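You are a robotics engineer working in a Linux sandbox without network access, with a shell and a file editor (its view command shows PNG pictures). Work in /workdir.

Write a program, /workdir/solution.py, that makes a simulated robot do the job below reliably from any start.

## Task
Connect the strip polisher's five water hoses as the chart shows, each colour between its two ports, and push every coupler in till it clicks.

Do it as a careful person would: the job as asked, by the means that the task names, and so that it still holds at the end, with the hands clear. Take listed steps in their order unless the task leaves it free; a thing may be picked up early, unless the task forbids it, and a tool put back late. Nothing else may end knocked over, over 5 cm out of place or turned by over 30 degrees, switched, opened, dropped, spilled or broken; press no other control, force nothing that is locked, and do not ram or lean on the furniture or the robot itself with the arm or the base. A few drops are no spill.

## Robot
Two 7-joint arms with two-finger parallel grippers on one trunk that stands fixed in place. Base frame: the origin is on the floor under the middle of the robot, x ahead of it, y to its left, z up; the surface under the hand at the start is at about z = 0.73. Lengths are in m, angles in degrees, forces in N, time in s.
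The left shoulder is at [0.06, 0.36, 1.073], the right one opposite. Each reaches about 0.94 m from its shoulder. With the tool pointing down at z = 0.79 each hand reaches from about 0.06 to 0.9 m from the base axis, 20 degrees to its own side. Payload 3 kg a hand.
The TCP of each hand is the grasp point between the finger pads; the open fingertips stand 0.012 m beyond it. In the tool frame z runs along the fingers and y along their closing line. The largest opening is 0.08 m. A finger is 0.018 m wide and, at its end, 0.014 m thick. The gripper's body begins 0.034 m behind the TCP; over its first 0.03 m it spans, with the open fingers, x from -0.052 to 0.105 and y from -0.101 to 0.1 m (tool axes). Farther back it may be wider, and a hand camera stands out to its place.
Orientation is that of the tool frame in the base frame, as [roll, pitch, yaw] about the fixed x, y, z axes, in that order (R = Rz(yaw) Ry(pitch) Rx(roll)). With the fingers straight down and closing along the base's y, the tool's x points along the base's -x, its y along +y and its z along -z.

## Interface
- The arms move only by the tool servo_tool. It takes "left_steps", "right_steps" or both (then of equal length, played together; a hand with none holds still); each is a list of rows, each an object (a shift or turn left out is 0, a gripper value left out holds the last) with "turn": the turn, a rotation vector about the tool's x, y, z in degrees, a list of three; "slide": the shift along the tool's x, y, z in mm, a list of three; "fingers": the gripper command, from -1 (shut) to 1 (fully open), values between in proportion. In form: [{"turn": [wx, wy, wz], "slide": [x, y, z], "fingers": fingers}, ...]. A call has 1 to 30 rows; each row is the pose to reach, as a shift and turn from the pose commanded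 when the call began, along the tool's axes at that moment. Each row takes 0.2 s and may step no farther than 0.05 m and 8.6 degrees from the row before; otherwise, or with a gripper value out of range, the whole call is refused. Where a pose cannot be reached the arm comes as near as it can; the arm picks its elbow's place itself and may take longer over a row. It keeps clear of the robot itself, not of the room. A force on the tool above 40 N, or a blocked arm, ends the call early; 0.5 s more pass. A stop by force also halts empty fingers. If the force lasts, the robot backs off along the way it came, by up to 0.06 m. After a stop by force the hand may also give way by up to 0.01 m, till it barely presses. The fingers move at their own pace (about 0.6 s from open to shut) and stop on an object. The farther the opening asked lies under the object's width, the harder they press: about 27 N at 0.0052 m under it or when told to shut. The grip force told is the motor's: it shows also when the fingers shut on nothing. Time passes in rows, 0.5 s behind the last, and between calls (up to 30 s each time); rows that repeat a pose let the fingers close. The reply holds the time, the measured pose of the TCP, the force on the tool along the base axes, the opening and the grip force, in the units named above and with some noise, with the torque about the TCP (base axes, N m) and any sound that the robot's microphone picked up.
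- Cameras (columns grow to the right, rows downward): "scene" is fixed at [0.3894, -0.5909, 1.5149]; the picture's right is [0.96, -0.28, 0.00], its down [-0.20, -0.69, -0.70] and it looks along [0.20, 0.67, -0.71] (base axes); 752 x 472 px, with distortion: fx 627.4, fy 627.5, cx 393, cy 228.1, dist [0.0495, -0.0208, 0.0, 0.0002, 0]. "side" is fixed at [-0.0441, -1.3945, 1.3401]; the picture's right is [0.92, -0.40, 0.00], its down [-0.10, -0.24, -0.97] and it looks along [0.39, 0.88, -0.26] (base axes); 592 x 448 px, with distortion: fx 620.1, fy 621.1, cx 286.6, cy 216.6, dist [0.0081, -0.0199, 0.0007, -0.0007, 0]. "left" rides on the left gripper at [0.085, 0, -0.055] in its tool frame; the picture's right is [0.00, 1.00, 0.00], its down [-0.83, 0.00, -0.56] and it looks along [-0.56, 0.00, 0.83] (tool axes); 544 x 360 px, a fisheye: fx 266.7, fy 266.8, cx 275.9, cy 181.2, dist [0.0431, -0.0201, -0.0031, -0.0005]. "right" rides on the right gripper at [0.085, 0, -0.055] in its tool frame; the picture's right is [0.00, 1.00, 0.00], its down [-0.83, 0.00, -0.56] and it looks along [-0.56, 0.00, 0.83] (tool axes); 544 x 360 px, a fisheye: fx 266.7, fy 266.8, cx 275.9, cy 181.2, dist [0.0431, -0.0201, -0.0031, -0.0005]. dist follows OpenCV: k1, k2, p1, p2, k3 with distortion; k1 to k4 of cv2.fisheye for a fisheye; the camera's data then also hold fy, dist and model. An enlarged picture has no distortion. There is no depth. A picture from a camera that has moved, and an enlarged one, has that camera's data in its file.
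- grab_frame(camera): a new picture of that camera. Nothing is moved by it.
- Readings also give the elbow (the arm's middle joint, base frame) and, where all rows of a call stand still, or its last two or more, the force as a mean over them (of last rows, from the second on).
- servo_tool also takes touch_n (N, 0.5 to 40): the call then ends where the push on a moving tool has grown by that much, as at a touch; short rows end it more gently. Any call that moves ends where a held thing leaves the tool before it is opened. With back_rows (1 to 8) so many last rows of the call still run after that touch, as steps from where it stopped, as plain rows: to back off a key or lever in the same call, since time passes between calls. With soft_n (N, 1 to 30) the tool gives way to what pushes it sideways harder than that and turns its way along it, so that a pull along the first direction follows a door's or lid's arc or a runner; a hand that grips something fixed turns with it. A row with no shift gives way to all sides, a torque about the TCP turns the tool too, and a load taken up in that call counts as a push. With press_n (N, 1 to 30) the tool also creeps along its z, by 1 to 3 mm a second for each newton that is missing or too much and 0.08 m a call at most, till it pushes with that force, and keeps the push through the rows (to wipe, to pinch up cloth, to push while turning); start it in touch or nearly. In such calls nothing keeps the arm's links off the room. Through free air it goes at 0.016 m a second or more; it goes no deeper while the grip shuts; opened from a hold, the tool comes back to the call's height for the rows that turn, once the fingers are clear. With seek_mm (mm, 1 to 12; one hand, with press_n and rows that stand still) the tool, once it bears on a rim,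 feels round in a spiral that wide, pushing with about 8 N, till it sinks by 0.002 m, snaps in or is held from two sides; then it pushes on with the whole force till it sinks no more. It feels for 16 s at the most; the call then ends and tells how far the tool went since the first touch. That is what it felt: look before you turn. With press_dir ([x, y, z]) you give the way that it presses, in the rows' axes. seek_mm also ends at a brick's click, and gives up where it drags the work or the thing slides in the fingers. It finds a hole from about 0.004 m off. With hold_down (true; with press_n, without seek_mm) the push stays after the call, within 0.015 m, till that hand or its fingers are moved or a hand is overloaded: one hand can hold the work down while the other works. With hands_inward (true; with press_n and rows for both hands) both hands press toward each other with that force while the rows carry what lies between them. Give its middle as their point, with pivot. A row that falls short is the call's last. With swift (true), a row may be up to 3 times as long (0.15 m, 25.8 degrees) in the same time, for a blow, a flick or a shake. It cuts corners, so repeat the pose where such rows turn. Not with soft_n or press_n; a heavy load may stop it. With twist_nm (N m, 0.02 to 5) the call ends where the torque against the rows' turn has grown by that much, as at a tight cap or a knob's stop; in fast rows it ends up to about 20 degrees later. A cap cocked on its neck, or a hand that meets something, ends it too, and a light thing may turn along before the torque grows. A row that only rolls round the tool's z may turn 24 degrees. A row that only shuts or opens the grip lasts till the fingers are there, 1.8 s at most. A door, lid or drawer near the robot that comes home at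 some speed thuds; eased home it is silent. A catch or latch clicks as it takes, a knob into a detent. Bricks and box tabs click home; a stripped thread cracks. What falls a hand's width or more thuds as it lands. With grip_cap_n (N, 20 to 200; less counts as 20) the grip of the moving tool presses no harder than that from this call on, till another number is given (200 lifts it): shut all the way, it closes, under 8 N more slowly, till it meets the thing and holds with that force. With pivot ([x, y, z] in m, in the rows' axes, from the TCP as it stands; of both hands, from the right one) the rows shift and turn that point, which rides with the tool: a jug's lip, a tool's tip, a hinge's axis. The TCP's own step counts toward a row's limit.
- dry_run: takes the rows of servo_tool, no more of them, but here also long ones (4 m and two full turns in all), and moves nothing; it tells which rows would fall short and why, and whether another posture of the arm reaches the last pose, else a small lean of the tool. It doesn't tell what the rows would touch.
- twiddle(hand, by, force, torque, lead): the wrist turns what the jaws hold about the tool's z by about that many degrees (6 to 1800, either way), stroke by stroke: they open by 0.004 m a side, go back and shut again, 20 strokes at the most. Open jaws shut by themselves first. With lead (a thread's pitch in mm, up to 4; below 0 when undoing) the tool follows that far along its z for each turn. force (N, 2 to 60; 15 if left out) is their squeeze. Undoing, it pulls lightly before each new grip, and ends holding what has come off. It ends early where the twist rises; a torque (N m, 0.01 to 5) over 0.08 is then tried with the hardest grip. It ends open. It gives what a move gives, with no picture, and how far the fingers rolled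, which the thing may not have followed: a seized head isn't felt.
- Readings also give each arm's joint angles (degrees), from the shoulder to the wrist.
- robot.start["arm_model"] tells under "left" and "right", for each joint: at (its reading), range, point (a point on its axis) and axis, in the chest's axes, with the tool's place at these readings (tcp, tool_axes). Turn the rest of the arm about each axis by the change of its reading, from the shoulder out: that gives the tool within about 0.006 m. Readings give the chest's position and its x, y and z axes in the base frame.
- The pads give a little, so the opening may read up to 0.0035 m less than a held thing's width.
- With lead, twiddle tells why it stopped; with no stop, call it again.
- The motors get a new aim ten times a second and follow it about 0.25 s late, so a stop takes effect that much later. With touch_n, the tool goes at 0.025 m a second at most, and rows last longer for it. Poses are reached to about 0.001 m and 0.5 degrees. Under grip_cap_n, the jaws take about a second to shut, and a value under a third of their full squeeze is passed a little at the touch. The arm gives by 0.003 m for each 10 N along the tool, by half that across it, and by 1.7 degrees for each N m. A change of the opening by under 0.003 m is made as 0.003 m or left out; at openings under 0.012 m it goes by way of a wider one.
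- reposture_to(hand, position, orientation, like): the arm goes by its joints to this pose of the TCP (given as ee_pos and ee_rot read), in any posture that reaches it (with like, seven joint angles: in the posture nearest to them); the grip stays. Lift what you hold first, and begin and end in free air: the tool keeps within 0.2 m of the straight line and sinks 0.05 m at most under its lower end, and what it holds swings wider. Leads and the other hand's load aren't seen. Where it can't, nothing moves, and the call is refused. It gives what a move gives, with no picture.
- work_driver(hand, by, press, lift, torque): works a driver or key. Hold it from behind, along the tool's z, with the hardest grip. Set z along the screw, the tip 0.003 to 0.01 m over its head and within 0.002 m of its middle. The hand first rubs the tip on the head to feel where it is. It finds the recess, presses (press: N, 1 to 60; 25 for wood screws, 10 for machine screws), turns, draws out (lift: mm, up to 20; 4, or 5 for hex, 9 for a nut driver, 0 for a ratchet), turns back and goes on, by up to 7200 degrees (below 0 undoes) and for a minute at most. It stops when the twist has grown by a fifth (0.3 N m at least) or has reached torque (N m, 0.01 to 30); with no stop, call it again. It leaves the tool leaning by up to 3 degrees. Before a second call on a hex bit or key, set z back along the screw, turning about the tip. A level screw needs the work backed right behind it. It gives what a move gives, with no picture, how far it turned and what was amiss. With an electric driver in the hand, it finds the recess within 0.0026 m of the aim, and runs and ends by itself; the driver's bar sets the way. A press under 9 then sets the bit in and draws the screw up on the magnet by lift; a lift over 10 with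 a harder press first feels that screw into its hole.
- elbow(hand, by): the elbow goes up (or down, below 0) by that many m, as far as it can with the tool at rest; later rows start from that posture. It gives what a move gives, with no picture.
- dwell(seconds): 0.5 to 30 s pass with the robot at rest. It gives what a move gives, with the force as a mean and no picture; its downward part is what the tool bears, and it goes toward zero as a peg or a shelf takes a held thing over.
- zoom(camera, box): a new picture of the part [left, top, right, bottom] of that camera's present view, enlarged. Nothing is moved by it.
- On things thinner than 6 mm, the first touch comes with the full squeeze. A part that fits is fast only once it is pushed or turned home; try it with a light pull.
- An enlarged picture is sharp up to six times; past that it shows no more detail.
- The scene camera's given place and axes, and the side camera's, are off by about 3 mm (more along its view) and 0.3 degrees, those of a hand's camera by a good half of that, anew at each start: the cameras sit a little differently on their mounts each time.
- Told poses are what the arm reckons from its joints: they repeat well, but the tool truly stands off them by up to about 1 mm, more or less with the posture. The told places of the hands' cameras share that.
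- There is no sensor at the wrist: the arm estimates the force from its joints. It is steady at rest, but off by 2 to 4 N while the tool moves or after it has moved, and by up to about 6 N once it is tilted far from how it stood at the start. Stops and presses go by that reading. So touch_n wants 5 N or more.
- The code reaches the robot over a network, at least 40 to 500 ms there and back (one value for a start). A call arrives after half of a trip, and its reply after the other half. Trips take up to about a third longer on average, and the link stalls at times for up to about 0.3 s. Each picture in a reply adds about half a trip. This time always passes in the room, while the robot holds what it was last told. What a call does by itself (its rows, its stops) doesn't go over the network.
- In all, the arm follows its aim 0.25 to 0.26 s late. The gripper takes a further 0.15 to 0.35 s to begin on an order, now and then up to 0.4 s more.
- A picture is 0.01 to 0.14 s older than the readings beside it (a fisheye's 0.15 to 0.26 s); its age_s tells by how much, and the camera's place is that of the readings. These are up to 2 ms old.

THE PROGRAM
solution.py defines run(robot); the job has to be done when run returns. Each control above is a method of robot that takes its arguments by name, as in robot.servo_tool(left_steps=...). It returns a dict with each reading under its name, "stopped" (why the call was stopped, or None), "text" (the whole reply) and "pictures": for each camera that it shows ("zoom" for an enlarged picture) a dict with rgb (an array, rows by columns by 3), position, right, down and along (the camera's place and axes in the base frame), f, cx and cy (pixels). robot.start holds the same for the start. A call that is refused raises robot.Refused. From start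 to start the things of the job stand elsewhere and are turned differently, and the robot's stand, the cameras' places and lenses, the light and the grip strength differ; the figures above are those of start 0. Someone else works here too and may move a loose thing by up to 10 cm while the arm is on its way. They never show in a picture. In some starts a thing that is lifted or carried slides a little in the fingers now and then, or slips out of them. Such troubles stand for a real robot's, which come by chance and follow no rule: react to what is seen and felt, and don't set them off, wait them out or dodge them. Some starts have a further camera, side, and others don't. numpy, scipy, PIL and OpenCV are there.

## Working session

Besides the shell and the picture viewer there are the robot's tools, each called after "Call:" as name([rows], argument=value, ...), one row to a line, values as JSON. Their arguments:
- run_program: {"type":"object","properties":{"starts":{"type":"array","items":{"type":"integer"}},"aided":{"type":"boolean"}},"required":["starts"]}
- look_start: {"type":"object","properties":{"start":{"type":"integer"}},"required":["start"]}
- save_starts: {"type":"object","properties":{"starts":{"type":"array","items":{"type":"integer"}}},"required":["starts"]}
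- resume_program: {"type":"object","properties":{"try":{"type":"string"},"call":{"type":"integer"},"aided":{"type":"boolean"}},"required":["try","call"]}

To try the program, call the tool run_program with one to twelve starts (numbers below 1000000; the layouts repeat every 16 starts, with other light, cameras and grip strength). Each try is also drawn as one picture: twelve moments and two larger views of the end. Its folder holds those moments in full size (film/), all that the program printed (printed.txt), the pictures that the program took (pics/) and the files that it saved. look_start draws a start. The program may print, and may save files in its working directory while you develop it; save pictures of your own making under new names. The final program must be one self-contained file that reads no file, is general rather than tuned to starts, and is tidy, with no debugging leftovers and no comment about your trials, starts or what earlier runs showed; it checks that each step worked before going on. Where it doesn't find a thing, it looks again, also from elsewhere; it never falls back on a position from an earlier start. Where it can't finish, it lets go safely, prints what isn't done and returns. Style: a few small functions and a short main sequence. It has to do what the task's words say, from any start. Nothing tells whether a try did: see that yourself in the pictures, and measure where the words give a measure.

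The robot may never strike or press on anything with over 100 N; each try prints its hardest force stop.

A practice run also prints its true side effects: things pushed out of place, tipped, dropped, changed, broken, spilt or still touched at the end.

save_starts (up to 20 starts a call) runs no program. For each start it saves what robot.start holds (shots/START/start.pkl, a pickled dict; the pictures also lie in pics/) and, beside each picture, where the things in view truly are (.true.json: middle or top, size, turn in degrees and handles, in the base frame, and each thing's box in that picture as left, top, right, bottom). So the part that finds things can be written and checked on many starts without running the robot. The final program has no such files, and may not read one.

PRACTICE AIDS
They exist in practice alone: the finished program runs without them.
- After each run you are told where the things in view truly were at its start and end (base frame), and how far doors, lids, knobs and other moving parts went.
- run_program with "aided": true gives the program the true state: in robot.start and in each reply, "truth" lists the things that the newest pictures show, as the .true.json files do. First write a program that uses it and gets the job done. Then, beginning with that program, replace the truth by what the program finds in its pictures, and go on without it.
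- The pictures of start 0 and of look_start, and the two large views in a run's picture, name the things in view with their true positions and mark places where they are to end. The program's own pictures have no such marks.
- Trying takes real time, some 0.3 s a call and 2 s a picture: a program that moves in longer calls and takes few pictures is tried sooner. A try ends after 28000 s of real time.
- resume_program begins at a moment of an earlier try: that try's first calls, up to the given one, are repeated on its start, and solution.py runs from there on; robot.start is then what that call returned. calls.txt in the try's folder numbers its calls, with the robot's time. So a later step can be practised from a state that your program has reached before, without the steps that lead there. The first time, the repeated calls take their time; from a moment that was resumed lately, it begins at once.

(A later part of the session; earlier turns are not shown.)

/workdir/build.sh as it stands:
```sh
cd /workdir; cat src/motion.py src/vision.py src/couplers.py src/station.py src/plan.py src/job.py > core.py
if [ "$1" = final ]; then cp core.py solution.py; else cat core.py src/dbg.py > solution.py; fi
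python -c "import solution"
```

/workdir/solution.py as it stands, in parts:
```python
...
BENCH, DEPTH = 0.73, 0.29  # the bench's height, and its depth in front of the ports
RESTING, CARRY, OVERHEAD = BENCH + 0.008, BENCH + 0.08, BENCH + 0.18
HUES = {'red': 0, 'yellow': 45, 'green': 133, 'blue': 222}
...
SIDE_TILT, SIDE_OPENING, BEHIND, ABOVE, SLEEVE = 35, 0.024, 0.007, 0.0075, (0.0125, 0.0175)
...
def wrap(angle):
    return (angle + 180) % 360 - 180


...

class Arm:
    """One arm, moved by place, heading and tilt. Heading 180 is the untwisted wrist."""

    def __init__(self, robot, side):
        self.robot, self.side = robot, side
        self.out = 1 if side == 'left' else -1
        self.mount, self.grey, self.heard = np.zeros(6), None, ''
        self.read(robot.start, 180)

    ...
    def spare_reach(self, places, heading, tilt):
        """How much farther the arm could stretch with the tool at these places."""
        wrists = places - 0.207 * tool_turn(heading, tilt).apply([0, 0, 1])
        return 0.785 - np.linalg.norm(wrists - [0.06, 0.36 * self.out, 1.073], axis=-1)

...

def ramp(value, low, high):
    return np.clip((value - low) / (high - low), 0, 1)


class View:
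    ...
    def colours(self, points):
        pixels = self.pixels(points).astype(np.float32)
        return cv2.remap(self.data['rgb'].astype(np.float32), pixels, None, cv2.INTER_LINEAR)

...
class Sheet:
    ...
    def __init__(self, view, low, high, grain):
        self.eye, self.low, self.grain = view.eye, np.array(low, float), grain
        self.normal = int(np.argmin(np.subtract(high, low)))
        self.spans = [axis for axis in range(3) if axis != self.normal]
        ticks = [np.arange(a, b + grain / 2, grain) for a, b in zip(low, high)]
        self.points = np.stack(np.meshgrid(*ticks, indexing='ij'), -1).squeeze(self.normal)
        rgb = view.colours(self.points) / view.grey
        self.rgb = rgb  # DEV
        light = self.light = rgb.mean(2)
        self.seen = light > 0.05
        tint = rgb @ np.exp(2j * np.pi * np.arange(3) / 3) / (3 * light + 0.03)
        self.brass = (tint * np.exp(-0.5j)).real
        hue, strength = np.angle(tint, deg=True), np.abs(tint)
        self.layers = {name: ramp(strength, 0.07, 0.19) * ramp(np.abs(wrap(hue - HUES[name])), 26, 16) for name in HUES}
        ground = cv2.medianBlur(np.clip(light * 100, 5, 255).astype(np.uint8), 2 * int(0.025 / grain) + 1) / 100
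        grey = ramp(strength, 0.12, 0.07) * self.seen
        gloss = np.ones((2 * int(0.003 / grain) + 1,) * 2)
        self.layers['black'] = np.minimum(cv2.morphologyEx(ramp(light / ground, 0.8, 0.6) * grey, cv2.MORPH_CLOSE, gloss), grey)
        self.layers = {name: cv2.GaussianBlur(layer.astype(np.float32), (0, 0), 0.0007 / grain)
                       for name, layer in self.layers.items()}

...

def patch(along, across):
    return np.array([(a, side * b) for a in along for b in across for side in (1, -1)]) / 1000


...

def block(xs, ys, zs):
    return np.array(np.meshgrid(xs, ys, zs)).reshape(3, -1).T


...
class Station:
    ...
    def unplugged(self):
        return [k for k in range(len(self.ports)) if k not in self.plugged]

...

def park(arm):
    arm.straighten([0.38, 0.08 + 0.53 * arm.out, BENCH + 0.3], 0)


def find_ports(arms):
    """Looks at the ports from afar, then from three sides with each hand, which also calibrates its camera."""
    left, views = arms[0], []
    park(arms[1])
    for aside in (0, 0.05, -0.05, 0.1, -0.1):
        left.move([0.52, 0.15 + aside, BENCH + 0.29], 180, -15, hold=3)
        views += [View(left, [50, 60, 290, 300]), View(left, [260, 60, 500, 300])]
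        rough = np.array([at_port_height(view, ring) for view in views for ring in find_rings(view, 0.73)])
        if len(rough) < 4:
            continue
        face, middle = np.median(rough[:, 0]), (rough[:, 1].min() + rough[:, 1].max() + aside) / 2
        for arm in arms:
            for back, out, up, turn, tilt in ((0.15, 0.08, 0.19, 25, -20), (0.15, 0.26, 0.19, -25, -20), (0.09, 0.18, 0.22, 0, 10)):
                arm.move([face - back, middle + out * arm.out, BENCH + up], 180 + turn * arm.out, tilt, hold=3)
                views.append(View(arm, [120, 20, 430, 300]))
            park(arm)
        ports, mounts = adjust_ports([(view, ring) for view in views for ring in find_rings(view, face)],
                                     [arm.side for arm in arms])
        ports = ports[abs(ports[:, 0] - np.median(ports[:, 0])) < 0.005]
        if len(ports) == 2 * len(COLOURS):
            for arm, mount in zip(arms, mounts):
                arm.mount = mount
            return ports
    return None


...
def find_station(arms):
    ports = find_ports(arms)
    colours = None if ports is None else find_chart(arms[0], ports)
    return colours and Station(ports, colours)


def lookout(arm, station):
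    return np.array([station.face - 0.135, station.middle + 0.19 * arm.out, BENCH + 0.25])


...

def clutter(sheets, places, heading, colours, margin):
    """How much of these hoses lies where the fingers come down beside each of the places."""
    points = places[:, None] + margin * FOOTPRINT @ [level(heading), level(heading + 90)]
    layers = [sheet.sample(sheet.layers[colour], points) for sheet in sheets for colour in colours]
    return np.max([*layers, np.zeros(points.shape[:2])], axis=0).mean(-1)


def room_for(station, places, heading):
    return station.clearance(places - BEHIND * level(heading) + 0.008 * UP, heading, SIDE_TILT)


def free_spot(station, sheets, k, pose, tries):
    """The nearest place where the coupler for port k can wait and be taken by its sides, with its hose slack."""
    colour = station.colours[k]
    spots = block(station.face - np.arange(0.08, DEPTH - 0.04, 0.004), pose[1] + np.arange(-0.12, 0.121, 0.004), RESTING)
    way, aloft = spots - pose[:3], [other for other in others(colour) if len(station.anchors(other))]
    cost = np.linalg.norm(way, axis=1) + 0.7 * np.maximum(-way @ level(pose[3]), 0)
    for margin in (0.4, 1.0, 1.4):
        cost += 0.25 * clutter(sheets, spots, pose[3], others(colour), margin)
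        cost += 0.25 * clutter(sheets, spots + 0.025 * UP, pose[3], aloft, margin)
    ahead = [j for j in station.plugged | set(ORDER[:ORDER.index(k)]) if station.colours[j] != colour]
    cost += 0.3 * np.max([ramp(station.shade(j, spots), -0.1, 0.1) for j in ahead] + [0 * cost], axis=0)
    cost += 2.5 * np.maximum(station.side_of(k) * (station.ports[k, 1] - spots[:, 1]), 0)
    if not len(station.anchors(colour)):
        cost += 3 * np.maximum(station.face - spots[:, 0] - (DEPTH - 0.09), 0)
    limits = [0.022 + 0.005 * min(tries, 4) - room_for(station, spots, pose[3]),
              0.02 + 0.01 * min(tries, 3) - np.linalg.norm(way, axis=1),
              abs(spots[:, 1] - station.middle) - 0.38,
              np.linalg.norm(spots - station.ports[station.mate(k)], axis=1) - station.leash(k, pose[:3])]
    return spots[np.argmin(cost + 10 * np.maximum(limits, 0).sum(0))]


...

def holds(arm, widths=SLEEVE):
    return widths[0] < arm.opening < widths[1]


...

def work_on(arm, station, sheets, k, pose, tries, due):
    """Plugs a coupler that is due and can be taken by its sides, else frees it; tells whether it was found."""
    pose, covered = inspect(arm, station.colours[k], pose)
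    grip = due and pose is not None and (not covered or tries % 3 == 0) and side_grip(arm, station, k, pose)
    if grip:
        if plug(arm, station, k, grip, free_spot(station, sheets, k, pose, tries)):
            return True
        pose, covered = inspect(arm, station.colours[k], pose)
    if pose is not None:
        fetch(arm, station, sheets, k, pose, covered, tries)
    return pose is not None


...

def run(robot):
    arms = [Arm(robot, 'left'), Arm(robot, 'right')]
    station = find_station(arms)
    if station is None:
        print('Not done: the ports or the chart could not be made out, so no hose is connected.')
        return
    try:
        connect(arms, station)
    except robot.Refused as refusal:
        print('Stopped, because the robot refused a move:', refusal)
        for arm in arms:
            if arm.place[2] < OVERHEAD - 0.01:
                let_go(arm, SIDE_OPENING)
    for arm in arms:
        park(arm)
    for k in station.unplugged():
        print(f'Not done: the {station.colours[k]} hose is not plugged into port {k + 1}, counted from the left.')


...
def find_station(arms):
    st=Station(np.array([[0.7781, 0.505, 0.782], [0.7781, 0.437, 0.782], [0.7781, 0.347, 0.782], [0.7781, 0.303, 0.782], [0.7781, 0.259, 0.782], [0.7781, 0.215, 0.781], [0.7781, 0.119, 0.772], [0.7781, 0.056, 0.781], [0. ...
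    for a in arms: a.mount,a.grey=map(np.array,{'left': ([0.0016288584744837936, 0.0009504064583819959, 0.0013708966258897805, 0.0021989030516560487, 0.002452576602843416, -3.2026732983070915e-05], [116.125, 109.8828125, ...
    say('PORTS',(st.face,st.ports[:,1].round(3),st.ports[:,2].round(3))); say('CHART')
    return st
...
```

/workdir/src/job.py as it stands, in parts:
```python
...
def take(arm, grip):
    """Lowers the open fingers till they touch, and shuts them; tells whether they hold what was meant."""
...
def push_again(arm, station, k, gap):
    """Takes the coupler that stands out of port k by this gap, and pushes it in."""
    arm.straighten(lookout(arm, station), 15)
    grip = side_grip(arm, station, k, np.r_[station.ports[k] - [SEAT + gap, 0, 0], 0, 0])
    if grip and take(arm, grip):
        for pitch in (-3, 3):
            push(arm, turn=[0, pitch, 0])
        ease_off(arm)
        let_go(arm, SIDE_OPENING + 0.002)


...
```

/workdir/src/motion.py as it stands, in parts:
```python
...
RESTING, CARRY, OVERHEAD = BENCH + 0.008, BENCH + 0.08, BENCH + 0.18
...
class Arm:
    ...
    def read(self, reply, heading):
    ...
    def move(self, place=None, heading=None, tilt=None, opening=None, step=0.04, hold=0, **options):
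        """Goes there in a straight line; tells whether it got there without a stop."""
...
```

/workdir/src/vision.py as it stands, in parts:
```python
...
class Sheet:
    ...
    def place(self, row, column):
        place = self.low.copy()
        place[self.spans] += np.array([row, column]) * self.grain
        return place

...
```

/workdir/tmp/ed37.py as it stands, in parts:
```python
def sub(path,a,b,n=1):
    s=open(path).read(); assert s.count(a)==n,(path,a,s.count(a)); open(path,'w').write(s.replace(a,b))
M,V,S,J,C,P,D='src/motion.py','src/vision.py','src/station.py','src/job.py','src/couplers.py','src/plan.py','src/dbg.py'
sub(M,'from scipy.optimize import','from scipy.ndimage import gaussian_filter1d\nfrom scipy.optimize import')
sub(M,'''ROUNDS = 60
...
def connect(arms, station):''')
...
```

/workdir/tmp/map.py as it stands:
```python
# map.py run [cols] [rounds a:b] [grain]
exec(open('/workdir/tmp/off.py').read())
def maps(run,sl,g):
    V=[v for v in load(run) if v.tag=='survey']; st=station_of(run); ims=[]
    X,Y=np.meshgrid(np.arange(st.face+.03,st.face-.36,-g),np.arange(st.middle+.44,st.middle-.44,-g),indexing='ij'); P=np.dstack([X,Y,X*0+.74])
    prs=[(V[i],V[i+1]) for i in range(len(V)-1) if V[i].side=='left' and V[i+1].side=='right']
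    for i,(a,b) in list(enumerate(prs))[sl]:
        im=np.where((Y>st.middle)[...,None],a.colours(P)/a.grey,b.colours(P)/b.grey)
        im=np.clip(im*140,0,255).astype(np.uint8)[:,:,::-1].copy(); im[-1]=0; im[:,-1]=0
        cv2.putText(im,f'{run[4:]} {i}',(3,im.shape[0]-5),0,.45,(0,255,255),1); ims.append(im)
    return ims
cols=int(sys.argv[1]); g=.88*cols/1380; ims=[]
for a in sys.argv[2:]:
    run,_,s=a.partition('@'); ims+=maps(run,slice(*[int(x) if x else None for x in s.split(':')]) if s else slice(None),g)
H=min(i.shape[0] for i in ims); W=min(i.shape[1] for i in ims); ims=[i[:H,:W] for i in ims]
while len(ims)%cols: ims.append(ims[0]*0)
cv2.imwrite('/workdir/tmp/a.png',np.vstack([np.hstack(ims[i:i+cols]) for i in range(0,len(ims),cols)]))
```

```bash
cd /workdir && sed -n '/SEAT/,$p' runs/037_start63/log.txt | sed -E 's/ +/ /g; s/\[ /[/g; s/([ [-])0\./\1./g; s/ q \[[^]]*\]//' | grep -v '\[180. 1[05].\]' | cut -c1-200
```

```text
 SEAT 3:1.1 4:0.8 5:0.8 7:3.5
 AGAIN 3
 l #34 1809.2 [.756 .303 .91 ] [. 35.] err [. -.5 .9] -.0 -.1 F [. .6 .5] w .0244 
 l #35 1810.5 [.756 .303 .84 ] [-. 35.] err [-.3 .5 -.7] .2 -.0 F [-1.1 .8 1.2] w .0244 
 l #36 1812.5 [.756 .303 .812] [. 35.] err [.8 .4 -.3] .2 -.1 F [. 2.6 .3] w .0244 
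 l #37 1815.7 [.756 .303 .786] [. 35.] err [-.2 -.3 -.3] .0 .0 F [.9 .7 1.1] w .0244 touch_n 
 l #38 1816.5 [.755 .303 .787] [. 35.] err [.1 . -.4] .0 .0 F [.9 1.1 1.2] w .0244 
 l #39 1818.2 [.755 .303 .786] [. 35.] err [.1 -.1 1.1] -.1 .1 F [.4 1.9 1.9] w .0154 
 S6
 rock [0, -3, 0] [.7571 .3029 .7868] [-21.6 6.4 3.8] .0154 None
 rock [0, 3, 0] [.7572 .303 .7869] [-25.7 2.6 5. ] .0154 None
 l #42 1823.1 [.749 .303 .787] [. 34.] err [7.5 -.3 -.8] .1 .4 F [-2.9 4. 1.7] w .0154 
 l #43 1824.3 [.757 .303 .787] [. 35.] err [.5 -.2 .9] -.0 .7 F [.2 -.6 -.8] w .0264 
 l #44 1827.0 [.743 .303 .838] [. 35.] err [-.2 .1 -.1] .0 .0 F [.6 .4 -.5] w .0264 touch_n 
 l #45 1830.5 [.743 .303 .91 ] [. 35.] err [-.4 .1 .5] -.4 -.2 F [.1 1.1 .2] w .0705 touch_n 
 l #46 1832.1 [.608 .303 .93 ] [-. 35.] err [1.5 . .5] .0 -.2 F [. .6 .6] w .0705 
 AGAIN 7
 r #50 1843.8 [.753 .056 .91 ] [360. 35.] err [-74.4 -33.9 45.7] -117.2 -13.1 F [1. 2.1 -1. ] w .0238 right hand out of reach, approached as far as the arm can: row 9 (row 9: the arm is stretched; sho
 SHORTr
 r #51 1845.0 [.679 .022 .956] [243. 22.] err [. -.3 -.2] -.2 -.0 F [1.6 2.2 -1.3] w .0238 
 r #52 1846.0 [.683 .03 1.009] [243. 22.] err [-5.2 -8. -45.2] .0 .1 F [3. 2.2 -1.6] w .0238 touch_n right hand out of reach, approached as far as the arm can: row 1 (row 1: the arm is stretched; shor
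 SHORTr
 r #53 1848.9 [.678 .022 .91 ] [243. 22.] err [-.1 . .6] -.0 -.2 F [2.8 2.6 -1.8] w .0699 touch_n 
 S no
 r #54 1850.8 [.608 .022 .93 ] [243. 22.] err [. .7 -.6] .0 -.0 F [2. 2.6 -.9] w .0699 
 l #72 1875.8 [.742 .056 .929] [180. .] err [-.3 .5 .4] -.2 -.2 F [-1. .3 .2] w .0238 
 l #74 1877.9 [.658 .056 .96 ] [180. -.] err [1.5 -.5 -.3] .0 .0 F [-1. .8 -.1] w .0238 
 r #77 1885.8 [.742 -.029 .93 ] [180. .] err [-.3 -.3 -. ] .1 -.2 F [2. 2.4 . ] w .0241 
 r #79 1887.8 [.742 -.114 .93 ] [180. .] err [.2 .2 -. ] .1 .1 F [2.5 3.2 -1.6] w .0241 
 r #81 1889.4 [.658 -.114 .96 ] [180. .] err [-.1 .3 .6] -.0 -.1 F [1.8 3.1 -1.9] w .0241 
 SEAT 3:1.0 4:0.9 7:3.5
 AGAIN 7
 r #84 1895.9 [.753 .056 .91 ] [360. 35.] err [-71.1 -33.3 43.8] -113.4 -13.0 F [1.8 1.4 -3. ] w .0241 right hand out of reach, approached as far as the arm can: row 9 (row 9: the arm is stretched; sh
 SHORTr
 r #85 1897.1 [.682 .023 .954] [247. 22.] err [-.4 . . ] -.0 .3 F [-.9 2.2 -1.3] w .0241 
 r #86 1898.0 [.685 .031 1.007] [247. 22.] err [-4.9 -8.6 -45.3] -.0 -.1 F [2.2 3.1 -2.9] w .0241 touch_n right hand out of reach, approached as far as the arm can: row 1 (row 1: the arm is stretched;
 SHORTr
 r #87 1900.7 [.68 .023 .91 ] [247. 22.] err [.2 . .9] .0 -.2 F [1.1 3.4 -2. ] w .0699 touch_n 
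 S no
 r #88 1902.0 [.608 .023 .93 ] [247. 22.] err [-.6 .7 . ] -.0 .1 F [2.6 2.3 .1] w .0699 
 l #106 1924.8 [.742 .056 .929] [180. .] err [-.4 -.4 -. ] .1 -.2 F [-3.3 .8 1.5] w .0238 
 l #108 1926.4 [.658 .056 .96 ] [180. -.] err [.4 .2 .3] -.0 -.1 F [-2.3 .6 .3] w .0238 
 r #111 1934.1 [.742 -.029 .93 ] [180. .] err [-.1 -.4 -.2] .1 .3 F [1.7 .3 -.2] w .0244 
 r #113 1936.1 [.742 -.114 .93 ] [180. .] err [-.2 .4 .1] .1 .1 F [2.4 2.2 -1.9] w .0244 
 r #115 1937.7 [.658 -.114 .96 ] [180. .] err [.1 .3 -.2] .0 -.1 F [.9 1.9 .3] w .0244 
 SEAT 3:1.0 4:0.8 5:0.8 7:3.4
 AGAIN 7
 r #119 1946.2 [.753 .056 .91 ] [360. 35.] err [.7 -.9 .6] -.2 .0 F [4.5 2.8 -1.1] w .0244 
 r #120 1947.5 [.753 .056 .838] [360. 35.] err [.5 .9 .6] -.1 .1 F [3. .5 1. ] w .0244 
 r #121 1948.7 [.753 .056 .81 ] [360. 35.] err [-.6 .2 -.7] .2 .0 F [3. 1.2 -.6] w .0244 
 r #122 1951.9 [.753 .056 .786] [360. 35.] err [-.4 -.1 -.3] -.0 -.1 F [3. 1.5 -.2] w .0244 touch_n 
 r #123 1952.8 [.753 .056 .786] [360. 35.] err [. .1 -.5] .0 .1 F [2.9 1.6 -.2] w .0244 
 r #124 1954.2 [.753 .056 .785] [360. 35.] err [. -.3 . ] -.1 -.1 F [2.7 1.4 -.8] w .0154 
 S4
 rock [0, -3, 0] [.7562 .0559 .7854] [-28.6 -8. 4. ] .0154 None
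 rock [0, 3, 0] [.7565 .0557 .785 ] [-26. -7. 2.6] .0154 None
 r #127 1959.1 [.749 .055 .785] [360. 34.] err [7.7 .7 -.3] .1 .4 F [-3.4 2.7 -1.2] w .0154 
 r #128 1960.3 [.756 .056 .785] [360. 35.] err [1.5 -.8 1.5] .0 .0 F [2.8 1.4 -.8] w .0264 
 r #129 1963.0 [.744 .055 .837] [360. 35.] err [-. .6 . ] .0 .0 F [1.2 2.4 .6] w .0264 touch_n 
 r #130 1966.8 [.744 .055 .91 ] [360. 35.] err [-.6 -.1 -.2] .1 .3 F [3. 2.2 -.3] w .0699 touch_n 
 r #131 1968.2 [.608 .055 .93 ] [360. 35.] err [.7 -.8 -.1] -.2 -.1 F [2.5 1.4 -1.3] w .0699 
 l #149 1993.0 [.742 .056 .929] [180. .] err [.3 .5 .5] -.3 .1 F [-1.4 2. .7] w .0238 
 l #151 1994.6 [.658 .056 .96 ] [180. .] err [-.2 -.4 -.1] .0 -.1 F [-2.2 . .4] w .0238 
 r #154 2003.6 [.742 -.029 .93 ] [180. .] err [-.2 -.4 -.1] .1 .3 F [2.3 1.4 .1] w .0244 
 r #156 2005.6 [.742 -.114 .93 ] [180. .] err [-.5 -.1 -.8] -.3 -.1 F [1.6 .9 -1.4] w .0244 
 r #158 2007.0 [.658 -.114 .96 ] [180. -.] err [-.2 -.5 -.8] .0 -.1 F [1.9 1.8 -1.3] w .0244 
 SEAT 3:1.0 8:0.8
END 2011.2 [0, 1, 2, 3, 4, 5, 6, 7, 8, 9]
```

```bash
cd /workdir && python - <<'E'
exec(open('tmp/ed37.py').read().split("sub(M,'from")[0])
sub(J,'''    if grip and take(arm, grip):
        for pitch in (-3, 3):''','''    if grip and arm.move([station.face - 0.16, grip.place[1], OVERHEAD], grip.heading, grip.tilt) and take(arm, grip):
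        for pitch in (-3, 3):''')
E
sh build.sh final; awk 'length>120{print FILENAME":"FNR": "length": "$0}' src/motion.py src/vision.py src/couplers.py src/station.py src/plan.py src/job.py; grep -n "DEV" src/*.py; grep -n "\.rgb" src/dbg.py tmp/map.py; wc solution.py; python -m pyflakes solution.py 2>&1 | head
```

```text
src/vision.py:66: 128:         self.layers['black'] = np.minimum(cv2.morphologyEx(ramp(light / ground, 0.8, 0.6) * grey, cv2.MORPH_CLOSE, gloss), grey)
src/vision.py:115: 133:         return np.r_[np.ravel(errors), np.tanh(off_row / 0.003).ravel() * 8, values[:12] / np.tile(np.repeat([0.0015, 0.002], 3), 2)]
src/station.py:65: 123:             gaps = np.minimum(gaps, np.max([self.face - 0.045 - x, abs(y - port[1]) - 0.008, z - port[2] - 0.008], axis=0))
src/station.py:85: 132:             for back, out, up, turn, tilt in ((0.15, 0.08, 0.19, 25, -20), (0.15, 0.26, 0.19, -25, -20), (0.09, 0.18, 0.22, 0, 10)):
src/plan.py:97: 121:     spots = block(station.face - np.arange(0.08, DEPTH - 0.04, 0.004), pose[1] + np.arange(-0.12, 0.121, 0.004), RESTING)
src/plan.py:116: 121:     """Where to take a pinched place of a hose, so that its coupler follows to the spot and isn't shoved at the ports."""
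src/plan.py:117: 121:     goals = block(station.face - np.arange(0.08, DEPTH - 0.05, 0.005), place[1] + np.arange(-0.15, 0.15, 0.005), RESTING)
src/plan.py:183: 125:     if min(room_for(station, pose[:3], pose[3]) - 0.005, arm.spare_reach(pose[:3], pose[3], SIDE_TILT), pose[2] - BENCH) < 0:
src/vision.py:56:        self.rgb = rgb  # DEV
  888  5857 45362 solution.py
python3.13: No module named pyflakes
```

```bash
cd /workdir && cat > tmp/ed38.py <<'E'
exec(open('tmp/ed37.py').read().split("sub(M,'from")[0])
sub(V,'        self.rgb = rgb  # DEV\n','')
sub(V,'''        self.layers = {name: ramp(strength, 0.07, 0.19) * ramp(np.abs(wrap(hue - HUES[name])), 26, 16) for name in HUES}
''','''        layers = {name: ramp(strength, 0.07, 0.19) * ramp(np.abs(wrap(hue - HUES[name])), 26, 16) for name in HUES}
''')
sub(V,'''        self.layers['black'] = np.minimum(cv2.morphologyEx(ramp(light / ground, 0.8, 0.6) * grey, cv2.MORPH_CLOSE, gloss), grey)
''','''        dark = cv2.morphologyEx(ramp(light / ground, 0.8, 0.6) * grey, cv2.MORPH_CLOSE, gloss)
        layers['black'] = np.minimum(dark, grey)
''')
sub(V,'for name, layer in self.layers.items()}','for name, layer in layers.items()}')
sub(V,'''        self.seen = light > 0.05
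''','')
sub(V,'''* self.seen
''','''* (light > 0.05)
''')
sub(V,'''        return np.r_[np.ravel(errors), np.tanh(off_row / 0.003).ravel() * 8, values[:12] / np.tile(np.repeat([0.0015, 0.002], 3), 2)]
''','''        off_mount = values[:12] / np.tile(np.repeat([0.0015, 0.002], 3), 2)
        return np.r_[np.ravel(errors), np.tanh(off_row / 0.003).ravel() * 8, off_mount]
''')
sub(S,'''            gaps = np.minimum(gaps, np.max([self.face - 0.045 - x, abs(y - port[1]) - 0.008, z - port[2] - 0.008], axis=0))
''','''            outside = [self.face - 0.045 - x, abs(y - port[1]) - 0.008, z - port[2] - 0.008]
            gaps = np.minimum(gaps, np.max(outside, axis=0))
''')
sub(S,'''            for back, out, up, turn, tilt in ((0.15, 0.08, 0.19, 25, -20), (0.15, 0.26, 0.19, -25, -20), (0.09, 0.18, 0.22, 0, 10)):
''','''            for back, out, up, turn, tilt in stances:
''')
sub(S,'''    left, views = arms[0], []
''','''    left, views = arms[0], []
    stances = (0.15, 0.08, 0.19, 25, -20), (0.15, 0.26, 0.19, -25, -20), (0.09, 0.18, 0.22, 0, 10)
''')
sub(P,'''    colour = station.colours[k]
    spots = block(station.face - np.arange(0.08, DEPTH - 0.04, 0.004), pose[1] + np.arange(-0.12, 0.121, 0.004), RESTING)
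''','''    colour, depths = station.colours[k], np.arange(0.08, DEPTH - 0.04, 0.004)
    spots = block(station.face - depths, pose[1] + np.arange(-0.12, 0.121, 0.004), RESTING)
''')
sub(P,'''    """Where to take a pinched place of a hose, so that its coupler follows to the spot and isn't shoved at the ports."""
    goals = block(station.face - np.arange(0.08, DEPTH - 0.05, 0.005), place[1] + np.arange(-0.15, 0.15, 0.005), RESTING)
    ahead = pose[:3] - place
''','''    """Where to take a pinched hose, so that its coupler follows to the spot and isn't shoved at the ports."""
    ahead, depths = pose[:3] - place, np.arange(0.08, DEPTH - 0.05, 0.005)
    goals = block(station.face - depths, place[1] + np.arange(-0.15, 0.15, 0.005), RESTING)
''')
sub(P,'''    if min(room_for(station, pose[:3], pose[3]) - 0.005, arm.spare_reach(pose[:3], pose[3], SIDE_TILT), pose[2] - BENCH) < 0:
''','''    reaches = arm.spare_reach(pose[:3], pose[3], SIDE_TILT) >= 0
    if not reaches or room_for(station, pose[:3], pose[3]) < 0.005 or pose[2] < BENCH:
''')
sub(J,'''    station = find_station(arms)
    if station is None:
        print('Not done: the ports or the chart could not be made out, so no hose is connected.')
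        return
    try:
        connect(arms, station)
''','''    station = None
    try:
        station = find_station(arms)
        if station:
            connect(arms, station)
''')
sub(J,'''        park(arm)
    for k in station.unplugged():
        print(f'Not done: the {station.colours[k]} hose is not plugged into port {k + 1}, counted from the left.')''','''        park(arm)
    report(station)''')
sub(J,'''def run(robot):
    arms = [Arm(robot, 'left'), Arm(robot, 'right')]
    station = None
''','''def report(station):
    if station is None:
        print('Not done: the ports or the chart could not be made out, so no hose is connected.')
        return
    for k in station.unplugged():
        print(f'Not done: the {station.colours[k]} hose is not plugged into port {k + 1}, counted from the left.')


def run(robot):
    arms, station = [Arm(robot, 'left'), Arm(robot, 'right')], None
''')
sub(M,'''class Arm:''','''# Moving the arms

class Arm:''')
sub(V,'''def ramp(value''','''# Reading pictures

def ramp(value''')
sub(C,'''def patch(along''','''# Finding couplers

def patch(along''')
sub(S,'''def block(xs''','''# The ports and the chart

def block(xs''')
sub(P,'''def lookout(arm''','''# Looking over the bench

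def lookout(arm''')
sub(P,'''def clutter(''','''# Choosing grips and places

def clutter(''')
sub(J,'''def holds(''','''# Handling hoses and couplers

def holds(''')
sub(J,'''def work_on(''','''# The job

def work_on(''')
E
python tmp/ed38.py; grep -n "\.seen\b\|\.tint\b" src/*.py tmp/map.py; sh build.sh final; awk 'length>120{print FNR": "length}' solution.py; tail -25 solution.py; sh build.sh
```

```text
            return


def report(station):
    if station is None:
        print('Not done: the ports or the chart could not be made out, so no hose is connected.')
        return
    for k in station.unplugged():
        print(f'Not done: the {station.colours[k]} hose is not plugged into port {k + 1}, counted from the left.')


def run(robot):
    arms, station = [Arm(robot, 'left'), Arm(robot, 'right')], None
    try:
        station = find_station(arms)
        if station:
            connect(arms, station)
    except robot.Refused as refusal:
        print('Stopped, because the robot refused a move:', refusal)
        for arm in arms:
            if arm.place[2] < OVERHEAD - 0.01:
                let_go(arm, SIDE_OPENING)
    for arm in arms:
        park(arm)
    report(station)
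```

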